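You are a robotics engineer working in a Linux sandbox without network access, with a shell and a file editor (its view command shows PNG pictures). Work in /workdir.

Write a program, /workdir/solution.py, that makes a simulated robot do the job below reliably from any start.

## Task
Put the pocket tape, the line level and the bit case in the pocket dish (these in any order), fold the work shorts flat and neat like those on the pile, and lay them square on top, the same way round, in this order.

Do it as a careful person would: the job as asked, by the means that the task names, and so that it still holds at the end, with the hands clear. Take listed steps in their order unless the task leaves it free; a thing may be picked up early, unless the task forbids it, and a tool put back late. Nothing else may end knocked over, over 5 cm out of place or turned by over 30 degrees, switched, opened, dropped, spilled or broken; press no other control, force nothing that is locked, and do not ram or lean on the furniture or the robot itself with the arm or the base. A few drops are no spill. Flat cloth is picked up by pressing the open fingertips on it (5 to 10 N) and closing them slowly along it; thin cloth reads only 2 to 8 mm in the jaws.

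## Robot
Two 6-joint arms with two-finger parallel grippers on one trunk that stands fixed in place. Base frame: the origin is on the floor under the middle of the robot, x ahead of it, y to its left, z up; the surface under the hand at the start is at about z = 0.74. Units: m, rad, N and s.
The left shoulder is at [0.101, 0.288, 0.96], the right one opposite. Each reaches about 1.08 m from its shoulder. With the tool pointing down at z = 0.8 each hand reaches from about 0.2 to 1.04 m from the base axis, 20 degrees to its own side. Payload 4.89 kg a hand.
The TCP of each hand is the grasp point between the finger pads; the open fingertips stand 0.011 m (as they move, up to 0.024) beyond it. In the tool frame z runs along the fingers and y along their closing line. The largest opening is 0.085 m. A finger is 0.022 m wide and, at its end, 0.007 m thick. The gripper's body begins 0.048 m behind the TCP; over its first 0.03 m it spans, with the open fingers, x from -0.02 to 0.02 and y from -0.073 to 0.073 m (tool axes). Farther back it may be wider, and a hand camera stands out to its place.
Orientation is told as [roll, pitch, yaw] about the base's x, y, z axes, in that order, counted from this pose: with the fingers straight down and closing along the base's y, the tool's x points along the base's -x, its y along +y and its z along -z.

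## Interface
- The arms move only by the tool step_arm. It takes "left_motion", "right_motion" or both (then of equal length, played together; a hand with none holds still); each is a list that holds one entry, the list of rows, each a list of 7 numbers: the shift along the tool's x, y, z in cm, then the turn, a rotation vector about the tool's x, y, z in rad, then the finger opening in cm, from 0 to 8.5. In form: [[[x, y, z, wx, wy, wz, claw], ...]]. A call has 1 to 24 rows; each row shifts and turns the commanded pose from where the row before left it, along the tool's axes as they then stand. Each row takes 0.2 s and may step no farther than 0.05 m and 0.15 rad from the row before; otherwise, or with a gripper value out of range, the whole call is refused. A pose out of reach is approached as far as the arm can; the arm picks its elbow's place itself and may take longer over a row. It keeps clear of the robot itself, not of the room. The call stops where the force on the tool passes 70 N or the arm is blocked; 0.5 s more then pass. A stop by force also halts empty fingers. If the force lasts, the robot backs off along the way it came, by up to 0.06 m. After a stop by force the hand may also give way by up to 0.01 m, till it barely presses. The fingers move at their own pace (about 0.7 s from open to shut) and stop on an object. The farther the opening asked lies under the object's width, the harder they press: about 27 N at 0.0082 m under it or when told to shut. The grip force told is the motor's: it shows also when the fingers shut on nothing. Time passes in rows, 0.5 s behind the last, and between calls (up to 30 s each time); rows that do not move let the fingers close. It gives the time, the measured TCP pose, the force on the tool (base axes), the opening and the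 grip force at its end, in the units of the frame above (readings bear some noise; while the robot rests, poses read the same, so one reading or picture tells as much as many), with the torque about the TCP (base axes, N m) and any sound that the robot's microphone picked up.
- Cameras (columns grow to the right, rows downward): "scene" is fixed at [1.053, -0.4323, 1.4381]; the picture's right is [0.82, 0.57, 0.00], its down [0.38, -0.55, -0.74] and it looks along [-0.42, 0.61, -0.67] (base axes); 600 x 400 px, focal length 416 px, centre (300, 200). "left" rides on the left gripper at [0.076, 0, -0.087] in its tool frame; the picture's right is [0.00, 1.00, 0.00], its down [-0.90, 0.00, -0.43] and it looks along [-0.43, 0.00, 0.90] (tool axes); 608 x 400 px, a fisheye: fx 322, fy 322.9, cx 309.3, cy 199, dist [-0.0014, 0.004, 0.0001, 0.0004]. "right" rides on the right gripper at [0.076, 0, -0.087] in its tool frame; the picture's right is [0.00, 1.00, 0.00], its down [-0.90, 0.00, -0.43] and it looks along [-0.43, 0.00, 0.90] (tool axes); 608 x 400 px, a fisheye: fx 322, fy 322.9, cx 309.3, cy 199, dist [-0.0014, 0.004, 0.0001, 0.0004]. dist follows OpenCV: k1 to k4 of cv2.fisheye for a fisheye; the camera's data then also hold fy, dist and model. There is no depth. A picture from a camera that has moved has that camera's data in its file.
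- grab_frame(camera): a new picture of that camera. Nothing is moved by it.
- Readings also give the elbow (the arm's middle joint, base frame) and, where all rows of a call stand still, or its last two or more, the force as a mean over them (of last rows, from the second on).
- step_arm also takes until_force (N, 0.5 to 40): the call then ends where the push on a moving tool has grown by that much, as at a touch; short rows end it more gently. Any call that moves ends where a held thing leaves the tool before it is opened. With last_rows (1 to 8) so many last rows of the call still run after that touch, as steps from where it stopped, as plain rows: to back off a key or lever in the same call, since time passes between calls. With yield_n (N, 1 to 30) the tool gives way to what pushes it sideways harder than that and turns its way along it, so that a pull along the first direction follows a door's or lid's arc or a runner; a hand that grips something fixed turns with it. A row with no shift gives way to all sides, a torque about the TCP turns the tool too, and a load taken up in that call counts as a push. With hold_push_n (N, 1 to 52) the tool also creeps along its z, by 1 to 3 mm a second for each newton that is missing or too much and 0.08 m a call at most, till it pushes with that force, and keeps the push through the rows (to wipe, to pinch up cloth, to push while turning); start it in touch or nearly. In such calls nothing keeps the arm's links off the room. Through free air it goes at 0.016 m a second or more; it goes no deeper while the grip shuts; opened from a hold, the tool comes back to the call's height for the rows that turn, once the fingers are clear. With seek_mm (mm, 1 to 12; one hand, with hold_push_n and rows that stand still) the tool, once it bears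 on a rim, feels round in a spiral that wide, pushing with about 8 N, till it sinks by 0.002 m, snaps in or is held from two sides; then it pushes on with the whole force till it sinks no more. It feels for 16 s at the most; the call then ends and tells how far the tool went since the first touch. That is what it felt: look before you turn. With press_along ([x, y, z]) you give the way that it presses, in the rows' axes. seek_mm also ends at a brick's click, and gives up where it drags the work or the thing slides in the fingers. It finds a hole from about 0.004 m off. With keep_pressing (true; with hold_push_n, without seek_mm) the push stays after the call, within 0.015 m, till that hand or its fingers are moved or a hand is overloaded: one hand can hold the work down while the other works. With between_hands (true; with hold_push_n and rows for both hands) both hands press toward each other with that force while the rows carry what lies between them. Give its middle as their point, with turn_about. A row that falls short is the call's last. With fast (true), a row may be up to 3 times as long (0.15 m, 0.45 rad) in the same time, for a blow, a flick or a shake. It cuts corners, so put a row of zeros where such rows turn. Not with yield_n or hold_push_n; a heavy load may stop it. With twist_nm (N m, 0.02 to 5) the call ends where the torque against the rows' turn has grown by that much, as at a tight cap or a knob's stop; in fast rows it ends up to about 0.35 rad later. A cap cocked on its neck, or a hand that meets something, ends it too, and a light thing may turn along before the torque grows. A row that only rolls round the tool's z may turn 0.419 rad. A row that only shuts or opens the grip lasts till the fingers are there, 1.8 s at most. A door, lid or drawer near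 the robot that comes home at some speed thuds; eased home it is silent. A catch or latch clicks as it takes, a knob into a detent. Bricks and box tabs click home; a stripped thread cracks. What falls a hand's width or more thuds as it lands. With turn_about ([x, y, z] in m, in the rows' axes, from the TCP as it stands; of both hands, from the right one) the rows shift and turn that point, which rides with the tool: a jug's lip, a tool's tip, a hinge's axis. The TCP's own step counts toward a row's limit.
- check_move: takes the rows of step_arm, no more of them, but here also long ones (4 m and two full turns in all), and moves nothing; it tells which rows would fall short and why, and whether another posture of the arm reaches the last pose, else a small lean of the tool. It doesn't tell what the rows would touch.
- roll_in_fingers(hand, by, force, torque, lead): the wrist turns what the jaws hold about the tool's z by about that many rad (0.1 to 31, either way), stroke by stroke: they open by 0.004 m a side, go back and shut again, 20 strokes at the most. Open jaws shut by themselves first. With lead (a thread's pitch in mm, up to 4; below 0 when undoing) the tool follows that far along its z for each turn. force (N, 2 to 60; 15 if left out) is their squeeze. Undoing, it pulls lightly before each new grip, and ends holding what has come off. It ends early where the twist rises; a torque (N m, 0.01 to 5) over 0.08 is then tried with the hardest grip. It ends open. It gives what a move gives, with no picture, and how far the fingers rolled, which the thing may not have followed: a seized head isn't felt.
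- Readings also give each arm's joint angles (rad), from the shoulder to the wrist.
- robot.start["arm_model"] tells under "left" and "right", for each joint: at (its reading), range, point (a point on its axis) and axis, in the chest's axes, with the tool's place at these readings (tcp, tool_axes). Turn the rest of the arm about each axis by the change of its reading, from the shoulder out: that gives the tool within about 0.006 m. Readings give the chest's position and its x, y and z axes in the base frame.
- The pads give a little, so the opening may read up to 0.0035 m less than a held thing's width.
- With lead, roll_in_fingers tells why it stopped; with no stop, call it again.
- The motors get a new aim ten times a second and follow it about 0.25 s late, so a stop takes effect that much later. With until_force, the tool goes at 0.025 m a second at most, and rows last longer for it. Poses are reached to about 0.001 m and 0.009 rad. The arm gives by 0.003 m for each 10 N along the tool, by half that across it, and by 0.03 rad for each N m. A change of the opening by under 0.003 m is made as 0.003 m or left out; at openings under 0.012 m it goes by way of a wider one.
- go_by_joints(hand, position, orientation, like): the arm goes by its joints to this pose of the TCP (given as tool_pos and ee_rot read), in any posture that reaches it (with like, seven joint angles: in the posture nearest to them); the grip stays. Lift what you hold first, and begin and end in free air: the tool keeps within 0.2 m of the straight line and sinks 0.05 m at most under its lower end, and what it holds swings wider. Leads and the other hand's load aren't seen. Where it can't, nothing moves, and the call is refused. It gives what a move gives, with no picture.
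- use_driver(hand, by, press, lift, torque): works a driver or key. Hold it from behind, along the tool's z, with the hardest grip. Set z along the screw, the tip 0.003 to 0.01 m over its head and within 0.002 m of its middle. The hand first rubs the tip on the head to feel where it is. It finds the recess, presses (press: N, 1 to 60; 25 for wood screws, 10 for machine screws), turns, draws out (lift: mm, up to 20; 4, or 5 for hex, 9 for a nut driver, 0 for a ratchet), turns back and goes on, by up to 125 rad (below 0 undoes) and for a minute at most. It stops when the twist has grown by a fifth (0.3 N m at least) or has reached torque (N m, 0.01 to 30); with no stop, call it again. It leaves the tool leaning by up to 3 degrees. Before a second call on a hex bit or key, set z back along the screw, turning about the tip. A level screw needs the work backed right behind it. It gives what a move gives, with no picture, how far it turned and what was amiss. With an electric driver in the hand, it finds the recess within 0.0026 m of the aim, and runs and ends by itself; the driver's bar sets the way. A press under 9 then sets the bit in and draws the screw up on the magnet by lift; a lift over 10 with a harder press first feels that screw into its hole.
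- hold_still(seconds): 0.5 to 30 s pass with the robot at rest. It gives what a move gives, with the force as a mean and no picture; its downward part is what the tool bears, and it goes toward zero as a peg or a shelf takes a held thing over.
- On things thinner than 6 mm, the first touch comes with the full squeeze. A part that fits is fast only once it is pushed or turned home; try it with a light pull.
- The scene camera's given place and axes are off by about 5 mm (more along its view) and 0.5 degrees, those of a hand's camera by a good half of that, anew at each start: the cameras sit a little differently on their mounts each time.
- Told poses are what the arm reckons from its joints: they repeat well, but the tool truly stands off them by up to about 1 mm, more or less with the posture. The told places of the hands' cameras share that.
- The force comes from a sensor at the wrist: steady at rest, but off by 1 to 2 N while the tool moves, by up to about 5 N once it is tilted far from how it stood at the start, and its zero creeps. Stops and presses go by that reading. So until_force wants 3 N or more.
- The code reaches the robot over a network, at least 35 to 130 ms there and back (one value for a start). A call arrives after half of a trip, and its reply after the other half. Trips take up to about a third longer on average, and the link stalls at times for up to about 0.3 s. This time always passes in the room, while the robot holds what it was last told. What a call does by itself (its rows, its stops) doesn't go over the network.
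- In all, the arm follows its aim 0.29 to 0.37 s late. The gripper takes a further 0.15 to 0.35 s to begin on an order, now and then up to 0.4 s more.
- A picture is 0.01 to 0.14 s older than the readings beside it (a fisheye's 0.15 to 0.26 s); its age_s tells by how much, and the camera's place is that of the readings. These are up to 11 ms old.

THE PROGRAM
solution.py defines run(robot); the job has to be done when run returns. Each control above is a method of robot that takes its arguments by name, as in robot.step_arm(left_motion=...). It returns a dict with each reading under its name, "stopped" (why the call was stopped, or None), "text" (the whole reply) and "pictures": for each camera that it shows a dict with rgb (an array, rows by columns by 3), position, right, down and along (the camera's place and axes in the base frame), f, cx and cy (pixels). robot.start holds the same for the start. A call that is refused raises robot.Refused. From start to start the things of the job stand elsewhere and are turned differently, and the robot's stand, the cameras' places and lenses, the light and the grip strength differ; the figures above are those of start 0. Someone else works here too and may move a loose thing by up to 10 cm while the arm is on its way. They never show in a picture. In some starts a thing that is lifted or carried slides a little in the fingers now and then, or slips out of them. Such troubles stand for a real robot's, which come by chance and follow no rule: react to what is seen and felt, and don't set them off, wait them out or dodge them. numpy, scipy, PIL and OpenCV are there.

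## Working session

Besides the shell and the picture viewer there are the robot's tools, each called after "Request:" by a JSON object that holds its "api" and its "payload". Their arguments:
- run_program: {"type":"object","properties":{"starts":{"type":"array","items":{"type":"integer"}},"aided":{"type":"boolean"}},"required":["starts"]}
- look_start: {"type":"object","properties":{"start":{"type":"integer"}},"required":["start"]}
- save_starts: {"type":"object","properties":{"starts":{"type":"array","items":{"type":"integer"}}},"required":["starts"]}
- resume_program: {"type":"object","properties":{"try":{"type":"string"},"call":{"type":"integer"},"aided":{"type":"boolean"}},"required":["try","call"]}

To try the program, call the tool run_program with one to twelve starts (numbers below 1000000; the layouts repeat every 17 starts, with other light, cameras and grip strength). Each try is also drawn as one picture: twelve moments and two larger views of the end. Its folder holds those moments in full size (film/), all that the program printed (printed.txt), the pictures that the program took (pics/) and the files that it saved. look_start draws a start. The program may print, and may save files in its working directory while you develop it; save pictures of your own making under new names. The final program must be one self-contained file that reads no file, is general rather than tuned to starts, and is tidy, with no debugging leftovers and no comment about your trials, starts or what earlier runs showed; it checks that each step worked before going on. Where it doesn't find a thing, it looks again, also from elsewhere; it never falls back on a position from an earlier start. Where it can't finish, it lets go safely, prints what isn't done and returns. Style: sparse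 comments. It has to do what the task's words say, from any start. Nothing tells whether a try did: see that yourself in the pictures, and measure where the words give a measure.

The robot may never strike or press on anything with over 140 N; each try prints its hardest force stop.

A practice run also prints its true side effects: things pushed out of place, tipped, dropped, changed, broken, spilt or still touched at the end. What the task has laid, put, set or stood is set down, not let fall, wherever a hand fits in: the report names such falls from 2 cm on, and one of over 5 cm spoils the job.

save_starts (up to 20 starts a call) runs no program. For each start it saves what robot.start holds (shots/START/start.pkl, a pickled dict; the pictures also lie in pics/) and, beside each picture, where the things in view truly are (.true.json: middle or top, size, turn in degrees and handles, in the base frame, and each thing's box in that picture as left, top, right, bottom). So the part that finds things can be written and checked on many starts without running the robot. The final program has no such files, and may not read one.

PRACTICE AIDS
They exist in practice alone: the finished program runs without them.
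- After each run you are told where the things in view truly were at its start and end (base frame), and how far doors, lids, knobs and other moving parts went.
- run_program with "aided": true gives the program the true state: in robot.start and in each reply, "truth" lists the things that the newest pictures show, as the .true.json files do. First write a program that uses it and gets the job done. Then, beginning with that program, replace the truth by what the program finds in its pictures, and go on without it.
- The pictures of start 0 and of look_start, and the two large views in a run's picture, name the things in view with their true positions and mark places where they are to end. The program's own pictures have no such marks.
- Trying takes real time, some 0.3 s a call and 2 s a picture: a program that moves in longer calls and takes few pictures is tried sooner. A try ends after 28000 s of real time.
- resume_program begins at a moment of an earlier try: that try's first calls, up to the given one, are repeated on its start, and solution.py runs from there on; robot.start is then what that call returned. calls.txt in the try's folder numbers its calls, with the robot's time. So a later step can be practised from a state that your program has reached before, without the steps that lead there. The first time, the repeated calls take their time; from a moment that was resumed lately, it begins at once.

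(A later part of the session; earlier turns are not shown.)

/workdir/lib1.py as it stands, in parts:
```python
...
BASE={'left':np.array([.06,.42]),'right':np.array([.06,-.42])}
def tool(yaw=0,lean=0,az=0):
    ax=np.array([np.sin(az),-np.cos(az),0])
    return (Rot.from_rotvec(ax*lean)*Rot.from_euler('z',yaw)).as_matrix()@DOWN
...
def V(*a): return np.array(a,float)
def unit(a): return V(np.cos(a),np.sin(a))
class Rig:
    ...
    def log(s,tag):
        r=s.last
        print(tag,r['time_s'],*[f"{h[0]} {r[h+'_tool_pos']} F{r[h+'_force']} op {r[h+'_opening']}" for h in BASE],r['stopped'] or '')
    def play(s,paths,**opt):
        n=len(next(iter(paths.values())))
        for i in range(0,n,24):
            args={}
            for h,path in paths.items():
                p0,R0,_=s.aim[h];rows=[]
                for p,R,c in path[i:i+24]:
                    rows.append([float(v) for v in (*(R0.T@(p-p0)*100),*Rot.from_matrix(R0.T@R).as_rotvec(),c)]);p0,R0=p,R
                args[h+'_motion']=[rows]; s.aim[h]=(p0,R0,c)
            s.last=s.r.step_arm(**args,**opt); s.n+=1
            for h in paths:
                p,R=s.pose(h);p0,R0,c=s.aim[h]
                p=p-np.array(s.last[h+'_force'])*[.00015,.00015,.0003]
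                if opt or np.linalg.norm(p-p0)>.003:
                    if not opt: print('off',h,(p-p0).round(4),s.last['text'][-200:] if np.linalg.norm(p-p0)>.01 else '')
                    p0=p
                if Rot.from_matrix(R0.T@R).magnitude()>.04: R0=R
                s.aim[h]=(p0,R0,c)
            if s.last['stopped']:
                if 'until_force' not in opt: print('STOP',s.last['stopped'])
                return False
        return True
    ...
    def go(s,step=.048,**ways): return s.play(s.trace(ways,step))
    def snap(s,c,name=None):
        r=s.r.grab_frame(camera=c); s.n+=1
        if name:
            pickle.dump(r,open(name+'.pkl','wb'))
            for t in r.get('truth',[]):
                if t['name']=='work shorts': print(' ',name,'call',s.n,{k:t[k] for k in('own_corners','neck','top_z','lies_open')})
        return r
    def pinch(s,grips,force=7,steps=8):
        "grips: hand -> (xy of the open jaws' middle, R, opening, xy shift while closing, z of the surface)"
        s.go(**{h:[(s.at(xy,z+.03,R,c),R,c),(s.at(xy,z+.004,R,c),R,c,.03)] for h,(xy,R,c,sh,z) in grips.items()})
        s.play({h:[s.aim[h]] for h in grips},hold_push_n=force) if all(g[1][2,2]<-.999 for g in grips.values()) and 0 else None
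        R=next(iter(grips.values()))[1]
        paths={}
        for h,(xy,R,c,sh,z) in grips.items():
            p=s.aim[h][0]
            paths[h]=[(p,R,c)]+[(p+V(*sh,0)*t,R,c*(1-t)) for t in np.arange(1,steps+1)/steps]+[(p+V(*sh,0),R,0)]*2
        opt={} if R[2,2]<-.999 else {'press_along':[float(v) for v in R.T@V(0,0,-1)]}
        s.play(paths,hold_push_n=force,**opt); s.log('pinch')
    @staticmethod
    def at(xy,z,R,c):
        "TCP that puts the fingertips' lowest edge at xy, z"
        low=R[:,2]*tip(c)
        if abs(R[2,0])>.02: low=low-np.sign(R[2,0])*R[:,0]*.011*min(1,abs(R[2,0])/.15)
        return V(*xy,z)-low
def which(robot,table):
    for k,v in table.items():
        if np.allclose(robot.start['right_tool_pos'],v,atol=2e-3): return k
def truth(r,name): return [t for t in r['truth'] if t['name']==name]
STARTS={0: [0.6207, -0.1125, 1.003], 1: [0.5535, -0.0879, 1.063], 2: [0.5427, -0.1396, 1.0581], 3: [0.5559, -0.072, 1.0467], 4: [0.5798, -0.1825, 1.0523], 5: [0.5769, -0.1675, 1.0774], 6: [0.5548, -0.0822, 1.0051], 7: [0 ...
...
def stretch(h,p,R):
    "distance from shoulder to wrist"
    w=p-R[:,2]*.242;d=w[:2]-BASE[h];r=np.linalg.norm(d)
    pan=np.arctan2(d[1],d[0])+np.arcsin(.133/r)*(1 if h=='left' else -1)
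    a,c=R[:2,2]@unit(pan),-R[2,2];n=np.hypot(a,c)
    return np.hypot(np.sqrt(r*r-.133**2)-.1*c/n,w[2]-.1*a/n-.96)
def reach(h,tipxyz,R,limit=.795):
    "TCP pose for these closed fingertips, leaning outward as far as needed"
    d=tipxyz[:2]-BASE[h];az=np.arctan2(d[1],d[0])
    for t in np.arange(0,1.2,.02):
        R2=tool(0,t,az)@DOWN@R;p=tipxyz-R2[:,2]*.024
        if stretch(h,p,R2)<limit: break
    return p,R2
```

View /workdir/v/a.png

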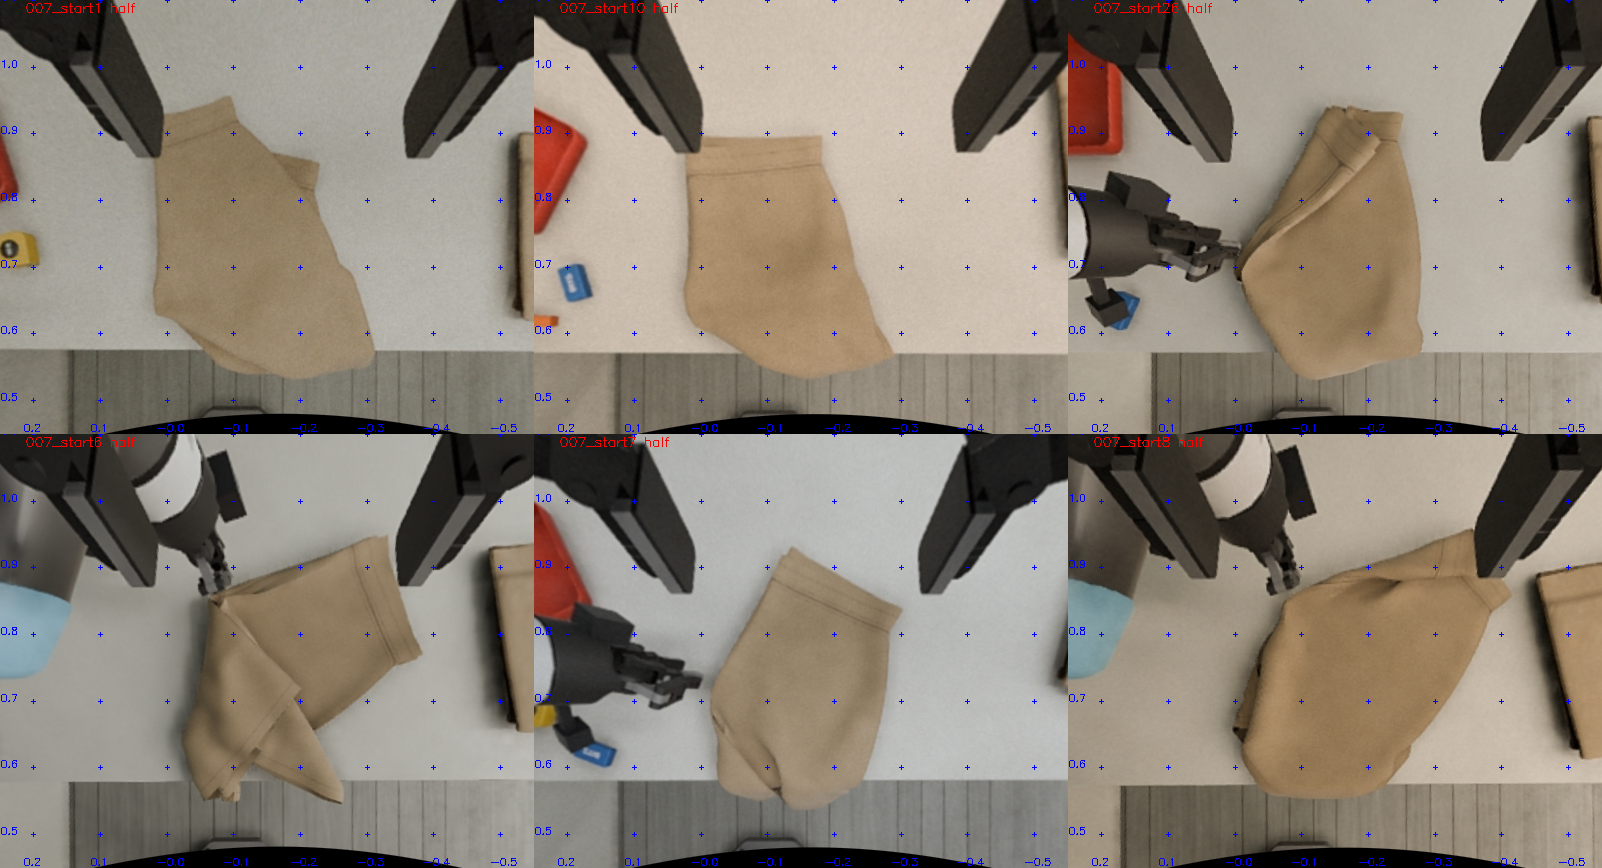

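```bash
cd /workdir; python3 -c "
import cv2,numpy as np,glob
ims=[]
for s in (10,26):
    fs=sorted(glob.glob(f'runs/007_start{s}/pics/*scene.png'))[1:]+sorted(glob.glob(f'runs/007_start{s}/film/*.png'))[-4::3]
    print(fs)
    ims.append(np.hstack([cv2.resize(cv2.imread(f)[0:280,70:350],(400,400),interpolation=cv2.INTER_CUBIC) for f in fs]))
ims.append(np.hstack([cv2.resize(cv2.imread(f)[:,:600],(533,355)) for f in [sorted(glob.glob(f'runs/007_start{s}/pics/*{c}.png'))[i] for s,c,i in((10,'left',2),(1,'right',1),(10,'right',1))]]+[np.zeros((355,1,3),np.uint8)]))
cv2.imwrite('v/a.png',np.vstack(ims))
"; cat runs/007_start10/calls.txt | tr '\n' ';'
```

```text
['runs/007_start10/pics/015_scene.png', 'runs/007_start10/pics/018_scene.png', 'runs/007_start10/film/08_36s.png', 'runs/007_start10/film/11_41s.png']
['runs/007_start26/pics/015_scene.png', 'runs/007_start26/pics/018_scene.png', 'runs/007_start26/film/08_34s.png', 'runs/007_start26/film/11_40s.png']
1 3.7 s step_arm;2 6.1 s step_arm;3 10.9 s step_arm;4 12.8 s step_arm;5 17.4 s step_arm;6 18.8 s step_arm;7 25.1 s step_arm;8 25.2 s grab_frame;9 25.4 s grab_frame;10 28.4 s step_arm;11 28.5 s grab_frame;12 28.6 s grab_frame;13 30.6 s step_arm;14 30.6 s grab_frame;15 36.1 s step_arm;16 36.2 s grab_frame;17 39.7 s step_arm;18 41.3 s step_arm;19 41.4 s grab_frame;
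```

View /workdir/v/a.png

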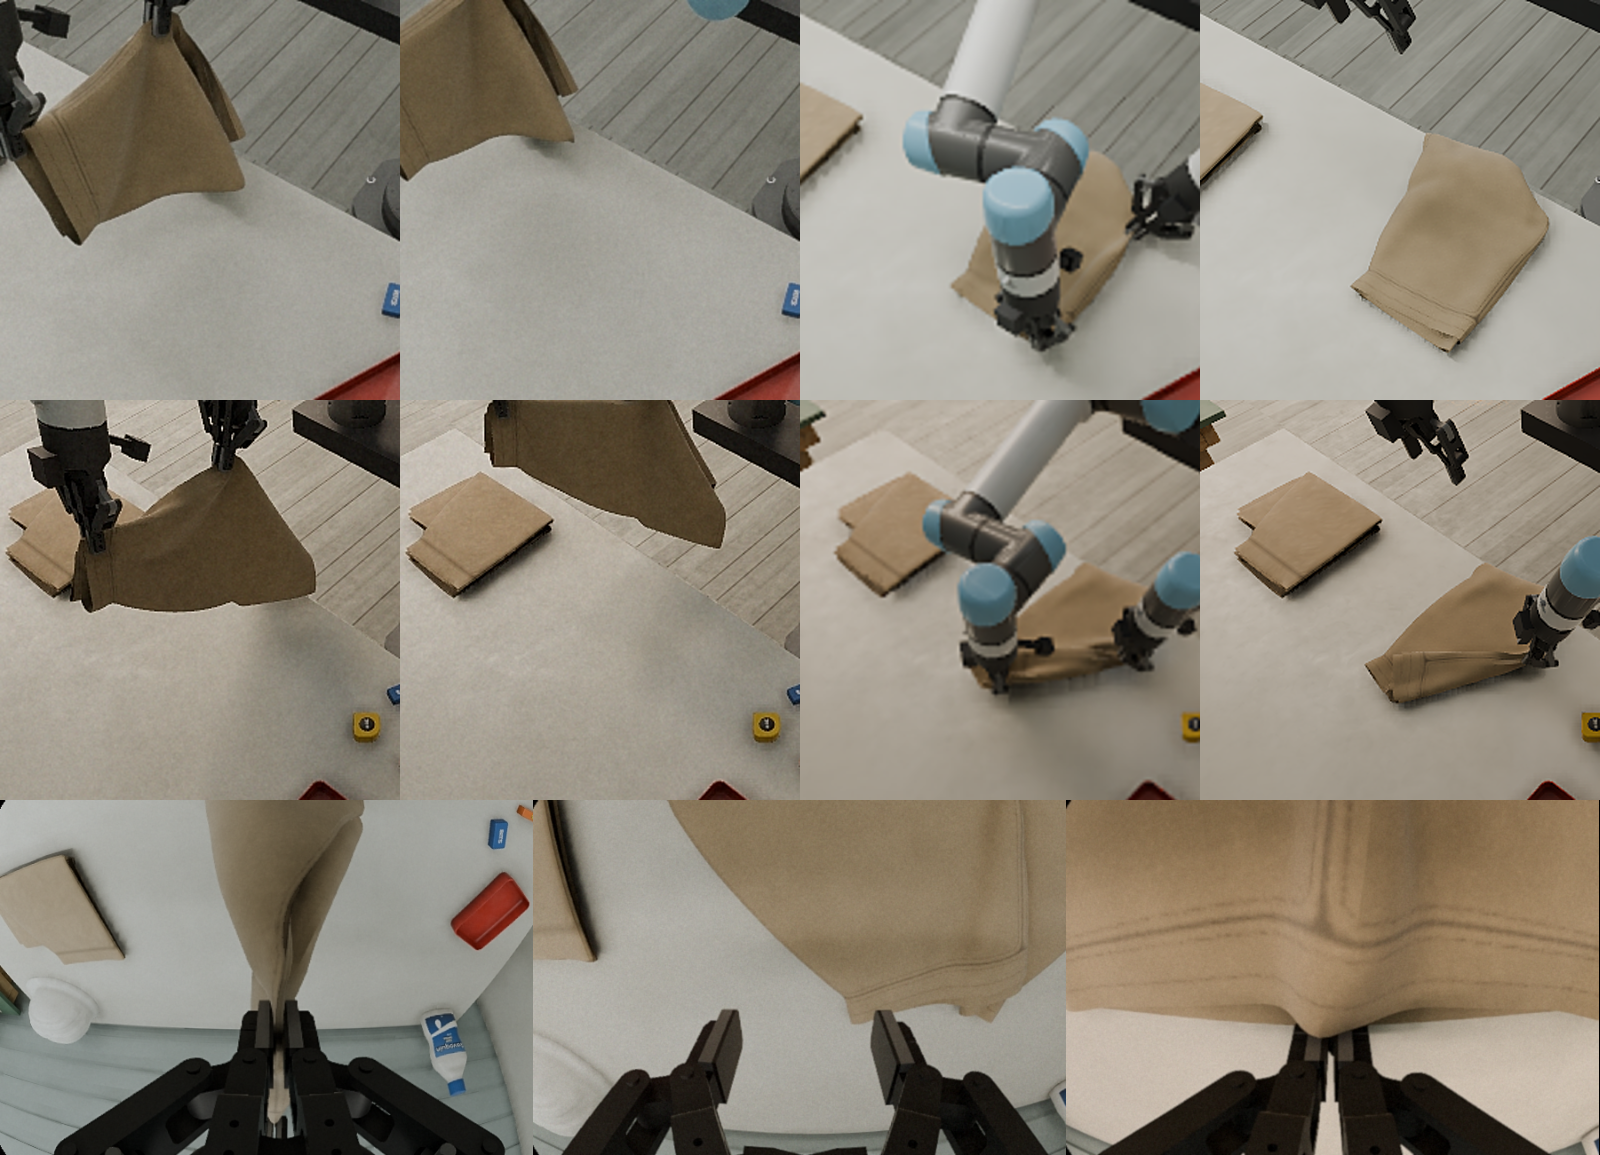

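```bash
cd /workdir
python3 - <<'E'
s=open('lib1.py').read()
a=s.index("    def pinch(s");z=s.index("    @staticmethod")
s=s[:a]+'''    def pinch(s,grips,force=7,to=0,hover=.025):
        "grips: hand -> (xy of the open jaws' middle, R, opening, z of the surface)"
        s.go(**{h:[(s.at(xy,z+hover,R,c),R,c),(s.at(xy,z-.001,R,c),R,c,.03)] for h,(xy,R,c,z) in grips.items()})
        R=next(iter(grips.values()))[1]
        steps=int(np.ceil(max(g[2]-to for g in grips.values())/.7))
        paths={}
        for h,(xy,R,c,z) in grips.items():
            p=s.aim[h][0]
            paths[h]=[(p,R,c+(to-c)*t) for t in np.arange(1,steps+1)/steps]+[(p,R,to)]*2
        opt={} if R[2,2]<-.999 or len(grips)>1 else {'press_along':[float(v) for v in R.T@V(0,0,-1)]}
        s.play(paths,hold_push_n=force,**opt); s.log('pinch')
'''+s[z:]
s=s.replace("s.last['text'][-200:] if np.linalg.norm(p-p0)>.01 else ''","[l for l in s.last['text'].splitlines() if 'short' in l][:1]").replace("if not opt: print('off'","if not opt and np.linalg.norm(p-p0)>.006: print('off'")
s=s.replace("""print(tag,r['time_s'],*[f"{h[0]} {r[h+'_tool_pos']} F{r[h+'_force']} op {r[h+'_opening']}" for h in BASE],r['stopped'] or '')""","""print(tag,s.n,r['time_s'],*[f"{h[0]}:z{r[h+'_tool_pos'][2]} F{r[h+'_force'][2]} op{r[h+'_opening']*1000:.1f}" for h in BASE],r['stopped'] or '')""")
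s=s.replace("print(' ',name,'call',s.n,{k:t[k] for k in('own_corners','neck','top_z','lies_open')})","print(' ',name,'call',s.n,*[str(t[k]).replace(' ','').replace('0.','.') for k in('own_corners','neck','top_z')])")
s+='''
def lean_for(h,tipxyz,yaw,az,least=0,limit=.805):
    for t in np.arange(least,1.0,.02):
        R=tool(yaw,t,az)
        if stretch(h,Rig.at(tipxyz[:2],tipxyz[2],R,0),R)<limit: break
    return R
'''
open('lib1.py','w').write(s)
E
cat > exp3.py <<'E'
def run(robot):
    b=Rig(robot); sid=which(robot,STARTS)
    uL,first,second,rho,c2,f2={1:(.05,None,8.5,-1.3,7,8),10:(.04,2,6,-1.3,7,10),26:(.04,2,8,-1.3,8.5,10),6:(.10,None,8.5,-1.3,8.5,8),8:(.06,3,6,-1.3,6,10),7:(.04,2,6,-.9,8,12)}[sid]
    print(sid,uL,first,second,rho,c2,f2)
    yc=truth(robot.start,'work shorts')[0]['neck'][1]
    uR=.45 if yc<-.1 else .44
    xL,xR=V(.62+uL,yc),V(.62+uR,yc)
    Rr=lean_for('right',V(*xR,.744),0,0,limit=.808);R=tool()
    b.go(left=[(V(*xL,.86),R,8.5)],right=[(V(.9,yc-.1,.9),Rr,6)])
    edge=.035-.09*uL;vL=.0425
    if first:
        b.pinch({'left':(xL,R,8.5,.744)},6,to=first)
        b.go(left=[(V(*xL,.785),R,first)]+[(None,None,second)]*2)
        vL+=(second-first)/200
    b.pinch({'left':(xL,R,second,.744)},8,hover=.012);b.snap('left')
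    b.pinch({'right':(xR,Rr,6,.744)},8);vR=.03
    half=(uR-uL)/2
    def bar(c,z,th,half,yaws,mop=0,axis=0):
        o=[]
        for h,sg in(('left',-1),('right',1)):
            R=tool(th+yaws[h],mop,th+axis)
            o.append((*reach(h,V(*(c+sg*half*unit(th)),z),R),0))
        return o
    def run_bar(ws,step):
        b.go(left=[w[0] for w in ws],right=[w[1] for w in ws],step=step)
    Y={'left':0,'right':0}
    c0=(xL+xR)/2;n=unit(rho+np.pi/2)
    end={-1.3:V(.87,yc),-.9:V(.84,yc+.03)}[rho];st=end-n*.33
    run_bar([bar(c0+V(-.12*t,0),.75+.31*t,0,half,Y) for t in(.2,.5,1)],.04);b.log('up');b.snap('scene')
    c0=c0+V(-.12,0)
    run_bar([bar(c0+(st-c0)*t,1.06,rho*t,half,Y) for t in(.25,.5,.75,1)],.045)
    run_bar([bar(st+n*.33*t,1.06-.305*min(1,t/.9),rho,half,Y) for t in np.linspace(0,1,7)[1:]],.035);b.log('laid')
    def let_go(hands,n,c=3):
        w={}
        for h in hands:
            p,R,_=b.aim[h];t=p+R[:,2]*.024
            w[h]=[(None,None,c/2),(None,None,c)]+[(*reach(h,t+V(*n*a,z),R,.81),c) for a,z in((.01,.003),(.03,.015),(.03,.06))]
        return w
    w=let_go(BASE,n)
    b.go(left=w['left']+[(V(.7,.15,.95),tool(),8.5)],right=w['right']+[(V(.75,-.3,1.0),tool(0,.2),8.5)])
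    b.go(right=[(V(.76,yc,1.12),tool(0,.3,np.pi),8.5)])
    b.snap('right','half')
    # garment frame from the two fingertips
    a=rho-np.arctan2(vL-vR,uR-uL);eu,ev=unit(a),unit(a-np.pi/2)
    o=end+unit(rho)*half-eu*uR-ev*vR
    gL,gR=o+eu*.2+ev*.035,o+eu*.2+ev*.26
    print('line',gL.round(3),gR.round(3))
    th=a+np.pi/2+np.pi
    Y={'left':-2*np.pi,'right':-np.pi};half=.1125
    Rl=lean_for('left',V(*gL,.748),th+Y['left'],th-np.pi);Rr=tool(th+Y['right'])
    b.go(left=[(V(.72,.1,.92),tool(-1.4),c2),(b.at(gL,.82,Rl,c2),Rl,c2)],right=[(V(.65,-.3,.95),Rr,c2),(b.at(gR,.82,Rr,c2),Rr,c2)])
    b.pinch({'left':(gL,Rl,c2,.748),'right':(gR,Rr,c2,.748)},f2)
    c0=(gL+gR)/2;th0=th-2*np.pi;Y={'left':0,'right':np.pi};th1=.7-np.pi/2
    end=V(.76,-.27);n=-unit(.7);st=end-n*.27
    run_bar([bar(c0,.75+.28*t,th0,half,Y) for t in(.2,.5,1)],.04);b.log('up2');b.snap('scene')
    run_bar([bar(c0+(st-c0)*t,1.03,th0+(th1-th0)*t,half,Y) for t in(.25,.5,.75,1)],.045);b.snap('scene')
    run_bar([bar(st+n*.27*t,1.03-.27*min(1,t),th1,half,Y,.6*t,np.pi/2) for t in np.linspace(0,1.15,7)[1:]],.035);b.log('laid2')
    w=let_go(['left'],n)
    b.go(left=w['left']+[(V(.72,-.08,1.05),tool(-.9,.1,np.pi),8.5)])
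    b.snap('left','folded');b.log('end')
E
cat lib1.py exp3.py > solution.py; python3 dry.py 1 10 26 6 8 7
```

```text
==
1
50
s
23
calls
!! call 1 {} clear [0.015, 5.0, 3.0, 13.0] low 0.17
!! call 2 {} clear [0.015, 4.0, 3.0, 1.0] low 0.064
!! call 3 {} clear [0.017, 4.0, 3.0, 0.0] low 0.064
!! call 5 {} clear [0.002, 4.0, 3.0, 0.0] low 0.04
!! call 6 {} clear [0.072, 5.0, 3.0, 0.0] low 0.04
!! call 12 {'right': (0.009, 4, [0.76, -0.14, 1.12], [0.18, 1.02, 0.03, 0.78, 1.51, 0.17])} clear [0.211, 4.0, 5.0, 4.0] low 0.334
!! call 14 {} clear [0.024, 3.0, 5.0, 20.0] low 0.147
!! call 15 {} clear [0.024, 3.0, 5.0, 0.0] low 0.074
!! call 16 {} clear [0.024, 3.0, 5.0, 0.0] low 0.074
!! call 21 {} clear [0.068, 4.0, 3.0, 16.0] low 0.039
!! call 22 {} clear [0.063, 5.0, 3.0, 3.0] low 0.039
==
10
54
s
26
calls
!! call 1 {} clear [0.012, 5.0, 3.0, 12.0] low 0.17
!! call 2 {} clear [0.012, 5.0, 3.0, 0.0] low 0.064
!! call 3 {} clear [0.022, 4.0, 3.0, 0.0] low 0.064
!! call 4 {} clear [0.013, 4.0, 3.0, 0.0] low 0.095
!! call 5 {} clear [0.015, 4.0, 3.0, 0.0] low 0.072
!! call 6 {} clear [0.019, 4.0, 3.0, 0.0] low 0.072
!! call 8 {} clear [0.01, 4.0, 3.0, 0.0] low 0.054
!! call 10 {} clear [0.022, 7.0, 0.0, 9.0] low 0.095
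!! call 17 {} clear [-0.021, 4.0, 5.0, 21.0] low 0.143
!! call 18 {} clear [-0.021, 4.0, 5.0, 0.0] low 0.07
!! call 19 {} clear [-0.021, 4.0, 5.0, 0.0] low 0.07
!! call 20 {} clear [0.006, 4.0, 5.0, 0.0] low 0.087
!! call 24 {} clear [0.068, 4.0, 3.0, 16.0] low 0.039
!! call 25 {} clear [0.063, 5.0, 3.0, 3.0] low 0.039
==
26
55
s
26
calls
!! call 1 {} clear [0.012, 5.0, 3.0, 10.0] low 0.17
!! call 2 {} clear [0.012, 5.0, 3.0, 0.0] low 0.064
!! call 3 {} clear [0.022, 4.0, 3.0, 0.0] low 0.064
!! call 4 {} clear [0.013, 4.0, 3.0, 0.0] low 0.095
!! call 5 {} clear [0.017, 4.0, 3.0, 0.0] low 0.066
!! call 6 {} clear [0.021, 4.0, 3.0, 0.0] low 0.066
!! call 8 {} clear [0.011, 4.0, 3.0, 0.0] low 0.054
!! call 10 {} clear [0.022, 7.0, 0.0, 10.0] low 0.081
!! call 17 {} clear [-0.022, 4.0, 5.0, 21.0] low 0.138
!! call 18 {} clear [-0.022, 4.0, 5.0, 0.0] low 0.065
!! call 19 {} clear [-0.022, 4.0, 5.0, 0.0] low 0.065
!! call 20 {} clear [0.004, 3.0, 5.0, 0.0] low 0.084
!! call 24 {} clear [0.068, 4.0, 3.0, 16.0] low 0.039
!! call 25 {} clear [0.063, 5.0, 3.0, 3.0] low 0.039
==
6
50
s
23
calls
!! call 1 {} clear [0.011, 5.0, 4.0, 13.0] low 0.17
!! call 2 {} clear [0.012, 4.0, 4.0, 0.0] low 0.064
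!! call 3 {} clear [0.026, 4.0, 4.0, 0.0] low 0.064
!! call 5 {} clear [-0.022, 5.0, 3.0, 2.0] low 0.04
!! call 6 {} clear [0.022, 5.0, 3.0, 0.0] low 0.04
!! call 7 {} clear [0.03, 5.0, 3.0, 0.0] low 0.07
!! call 12 {'right': (0.009, 4, [0.76, -0.14, 1.12], [0.18, 1.02, 0.03, 0.78, 1.51, 0.17])} clear [0.211, 4.0, 5.0, 4.0] low 0.334
!! call 21 {} clear [0.068, 4.0, 3.0, 16.0] low 0.039
!! call 22 {} clear [0.063, 5.0, 3.0, 3.0] low 0.039
==
8
53
s
26
calls
!! call 1 {} clear [0.016, 5.0, 4.0, 11.0] low 0.168
!! call 2 {} clear [0.016, 5.0, 4.0, 0.0] low 0.064
!! call 3 {} clear [0.02, 4.0, 4.0, 0.0] low 0.064
!! call 4 {} clear [0.016, 4.0, 4.0, 0.0] low 0.095
!! call 5 {} clear [0.017, 4.0, 4.0, 0.0] low 0.072
!! call 6 {} clear [0.019, 4.0, 4.0, 0.0] low 0.072
!! call 8 {} clear [-0.006, 5.0, 3.0, 1.0] low 0.033
!! call 9 {} clear [0.045, 5.0, 3.0, 0.0] low 0.033
!! call 15 {'right': (0.021, 5, [0.76, -0.09, 1.12], [0.24, 1.03, 0.03, 0.81, 1.49, 0.23])} clear [0.164, 5.0, 5.0, 5.0] low 0.33
!! call 24 {} clear [0.068, 4.0, 3.0, 16.0] low 0.039
!! call 25 {} clear [0.063, 5.0, 3.0, 3.0] low 0.039
==
7
52
s
26
calls
!! call 1 {} clear [0.012, 5.0, 3.0, 10.0] low 0.17
!! call 2 {} clear [0.012, 5.0, 3.0, 0.0] low 0.064
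!! call 3 {} clear [0.022, 4.0, 3.0, 0.0] low 0.064
!! call 4 {} clear [0.013, 4.0, 3.0, 0.0] low 0.095
!! call 5 {} clear [0.015, 4.0, 3.0, 0.0] low 0.072
!! call 6 {} clear [0.019, 4.0, 3.0, 0.0] low 0.072
!! call 8 {} clear [0.01, 4.0, 3.0, 0.0] low 0.054
!! call 10 {} clear [0.022, 7.0, 0.0, 9.0] low 0.095
!! call 12 {} clear [0.029, 7.0, 0.0, 0.0] low 0.386
!! call 24 {} clear [0.068, 4.0, 3.0, 16.0] low 0.039
!! call 25 {} clear [0.063, 5.0, 3.0, 3.0] low 0.039
```

```bash
cd /workdir && ls && cat lib1.py
```

```text
cmp.py
dry.py
exp1.py
exp2.py
exp3.py
geo.py
kin.py
lib0.py
lib1.py
mont.py
pics
runs
shots
show.py
solution.py
start0
t1.py
v
import numpy as np, cv2, pickle, json
from scipy.spatial.transform import Rotation as Rot
DOWN=np.diag([-1.,1.,-1.])
TABLE=0.74
BASE={'left':np.array([.06,.42]),'right':np.array([.06,-.42])}
def tool(yaw=0,lean=0,az=0):
    ax=np.array([np.sin(az),-np.cos(az),0])
    return (Rot.from_rotvec(ax*lean)*Rot.from_euler('z',yaw)).as_matrix()@DOWN
def tip(claw): return float(np.interp(claw,[0,2,4,5,6,7,8.5],[.024,.024,.0225,.021,.019,.0165,.011]))
def V(*a): return np.array(a,float)
def unit(a): return V(np.cos(a),np.sin(a))
class Rig:
    def __init__(s,robot):
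        s.r=robot; s.last=robot.start; s.aim={}; s.n=0
        for h in BASE:
            op=s.last[h+'_opening']*100
            s.aim[h]=(*s.pose(h),0.0 if s.last[h+'_gripper_force']>10 else min(8.5,round(op,1)))
    def pose(s,h):
        return np.array(s.last[h+'_tool_pos']), Rot.from_euler('xyz',s.last[h+'_ee_rot']).as_matrix()@DOWN
    def log(s,tag):
        r=s.last
        print(tag,s.n,r['time_s'],*[f"{h[0]}:z{r[h+'_tool_pos'][2]} F{r[h+'_force'][2]} op{r[h+'_opening']*1000:.1f}" for h in BASE],r['stopped'] or '')
    def play(s,paths,**opt):
        n=len(next(iter(paths.values())))
        for i in range(0,n,24):
            args={}
            for h,path in paths.items():
                p0,R0,_=s.aim[h];rows=[]
                for p,R,c in path[i:i+24]:
                    rows.append([float(v) for v in (*(R0.T@(p-p0)*100),*Rot.from_matrix(R0.T@R).as_rotvec(),c)]);p0,R0=p,R
                args[h+'_motion']=[rows]; s.aim[h]=(p0,R0,c)
            s.last=s.r.step_arm(**args,**opt); s.n+=1
            for h in paths:
                p,R=s.pose(h);p0,R0,c=s.aim[h]
                p=p-np.array(s.last[h+'_force'])*[.00015,.00015,.0003]
                if opt or np.linalg.norm(p-p0)>.003:
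                    if not opt and np.linalg.norm(p-p0)>.006: print('off',h,(p-p0).round(4),[l for l in s.last['text'].splitlines() if 'short' in l][:1])
                    p0=p
                if Rot.from_matrix(R0.T@R).magnitude()>.04: R0=R
                s.aim[h]=(p0,R0,c)
            if s.last['stopped']:
                if 'until_force' not in opt: print('STOP',s.last['stopped'])
                return False
        return True
    def trace(s,ways,step=.048):
        cur={h:s.aim[h] for h in ways};paths={h:[] for h in ways}
        for k in range(len(next(iter(ways.values())))):
            n=1;nxt={}
            for h in ways:
                w=ways[h][k]
                p,R,c=[a if b is None else b for a,b in zip(cur[h],w[:3])];p=np.array(p,float)
                rv=Rot.from_matrix(cur[h][1].T@R).as_rotvec();nxt[h]=(p,R,c,rv)
                n=max(n,np.linalg.norm(p-cur[h][0])/(w[3] if len(w)>3 else step),np.linalg.norm(rv)/.145)
            n=int(np.ceil(n-1e-6))
            for h in ways:
                p,R,c,rv=nxt[h];p0,R0,_=cur[h]
                paths[h]+=[(p0+(p-p0)*t,R0@Rot.from_rotvec(rv*t).as_matrix(),c) for t in np.arange(1,n+1)/n]
                cur[h]=(p,R,c)
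        return paths
    def go(s,step=.048,**ways): return s.play(s.trace(ways,step))
    def snap(s,c,name=None):
        r=s.r.grab_frame(camera=c); s.n+=1
        if name:
            pickle.dump(r,open(name+'.pkl','wb'))
            for t in r.get('truth',[]):
                if t['name']=='work shorts': print(' ',name,'call',s.n,*[str(t[k]).replace(' ','').replace('0.','.') for k in('own_corners','neck','top_z')])
        return r
    def pinch(s,grips,force=7,to=0,hover=.025):
        "grips: hand -> (xy of the open jaws' middle, R, opening, z of the surface)"
        s.go(**{h:[(s.at(xy,z+hover,R,c),R,c),(s.at(xy,z-.001,R,c),R,c,.03)] for h,(xy,R,c,z) in grips.items()})
        R=next(iter(grips.values()))[1]
        steps=int(np.ceil(max(g[2]-to for g in grips.values())/.7))
        paths={}
        for h,(xy,R,c,z) in grips.items():
            p=s.aim[h][0]
            paths[h]=[(p,R,c+(to-c)*t) for t in np.arange(1,steps+1)/steps]+[(p,R,to)]*2
        opt={} if R[2,2]<-.999 or len(grips)>1 else {'press_along':[float(v) for v in R.T@V(0,0,-1)]}
        s.play(paths,hold_push_n=force,**opt); s.log('pinch')
    @staticmethod
    def at(xy,z,R,c):
        "TCP that puts the fingertips' lowest edge at xy, z"
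        low=R[:,2]*tip(c)
        if abs(R[2,0])>.02: low=low-np.sign(R[2,0])*R[:,0]*.011*min(1,abs(R[2,0])/.15)
        return V(*xy,z)-low
def which(robot,table):
    for k,v in table.items():
        if np.allclose(robot.start['right_tool_pos'],v,atol=2e-3): return k
def truth(r,name): return [t for t in r['truth'] if t['name']==name]
STARTS={0: [0.6207, -0.1125, 1.003], 1: [0.5535, -0.0879, 1.063], 2: [0.5427, -0.1396, 1.0581], 3: [0.5559, -0.072, 1.0467], 4: [0.5798, -0.1825, 1.0523], 5: [0.5769, -0.1675, 1.0774], 6: [0.5548, -0.0822, 1.0051], 7: [0.6248, -0.1624, 1.0106], 8: [0.5597, -0.0344, 1.0411], 9: [0.5439, -0.1354, 1.0801], 10: [0.6124, -0.1851, 0.9992], 11: [0.538, -0.1576, 1.0026], 12: [0.625, -0.1224, 1.0605], 13: [0.6671, -0.1818, 1.0077], 14: [0.5437, -0.1366, 1.0286], 15: [0.5453, -0.1312, 0.9735], 16: [0.5595, -0.0357, 1.0602], 17: [0.6215, -0.1617, 1.0034], 18: [0.6121, -0.1635, 1.0412], 19: [0.5983, -0.1123, 0.9823], 20: [0.5418, -0.1442, 1.0038], 21: [0.5376, -0.1571, 0.9756], 22: [0.6358, -0.1364, 1.0539], 23: [0.6375, -0.1701, 1.0282], 24: [0.578, -0.1495, 0.9758], 25: [0.5577, -0.0554, 1.0377], 26: [0.5817, -0.1189, 1.0232], 27: [0.5948, -0.1156, 1.0462], 28: [0.6194, -0.1395, 1.0245], 29: [0.5454, -0.1315, 0.9788], 30: [0.6386, -0.1865, 1.0571], 31: [0.5367, -0.1616, 1.0091], 32: [0.5466, -0.1238, 1.0091], 33: [0.5592, -0.0236, 1.0278], 34: [0.5543, -0.084, 1.0805], 35: [0.5459, -0.1259, 0.9832], 36: [0.5441, -0.1358, 1.0455]}
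def rot2(a): return np.array([[np.cos(a),-np.sin(a)],[np.sin(a),np.cos(a)]])
def stretch(h,p,R):
    "distance from shoulder to wrist"
    w=p-R[:,2]*.242;d=w[:2]-BASE[h];r=np.linalg.norm(d)
    pan=np.arctan2(d[1],d[0])+np.arcsin(.133/r)*(1 if h=='left' else -1)
    a,c=R[:2,2]@unit(pan),-R[2,2];n=np.hypot(a,c)
    return np.hypot(np.sqrt(r*r-.133**2)-.1*c/n,w[2]-.1*a/n-.96)
def reach(h,tipxyz,R,limit=.795):
    "TCP pose for these closed fingertips, leaning outward as far as needed"
    d=tipxyz[:2]-BASE[h];az=np.arctan2(d[1],d[0])
    for t in np.arange(0,1.2,.02):
        R2=tool(0,t,az)@DOWN@R;p=tipxyz-R2[:,2]*.024
        if stretch(h,p,R2)<limit: break
    return p,R2

def lean_for(h,tipxyz,yaw,az,least=0,limit=.805):
    for t in np.arange(least,1.0,.02):
        R=tool(yaw,t,az)
        if stretch(h,Rig.at(tipxyz[:2],tipxyz[2],R,0),R)<limit: break
    return R
```

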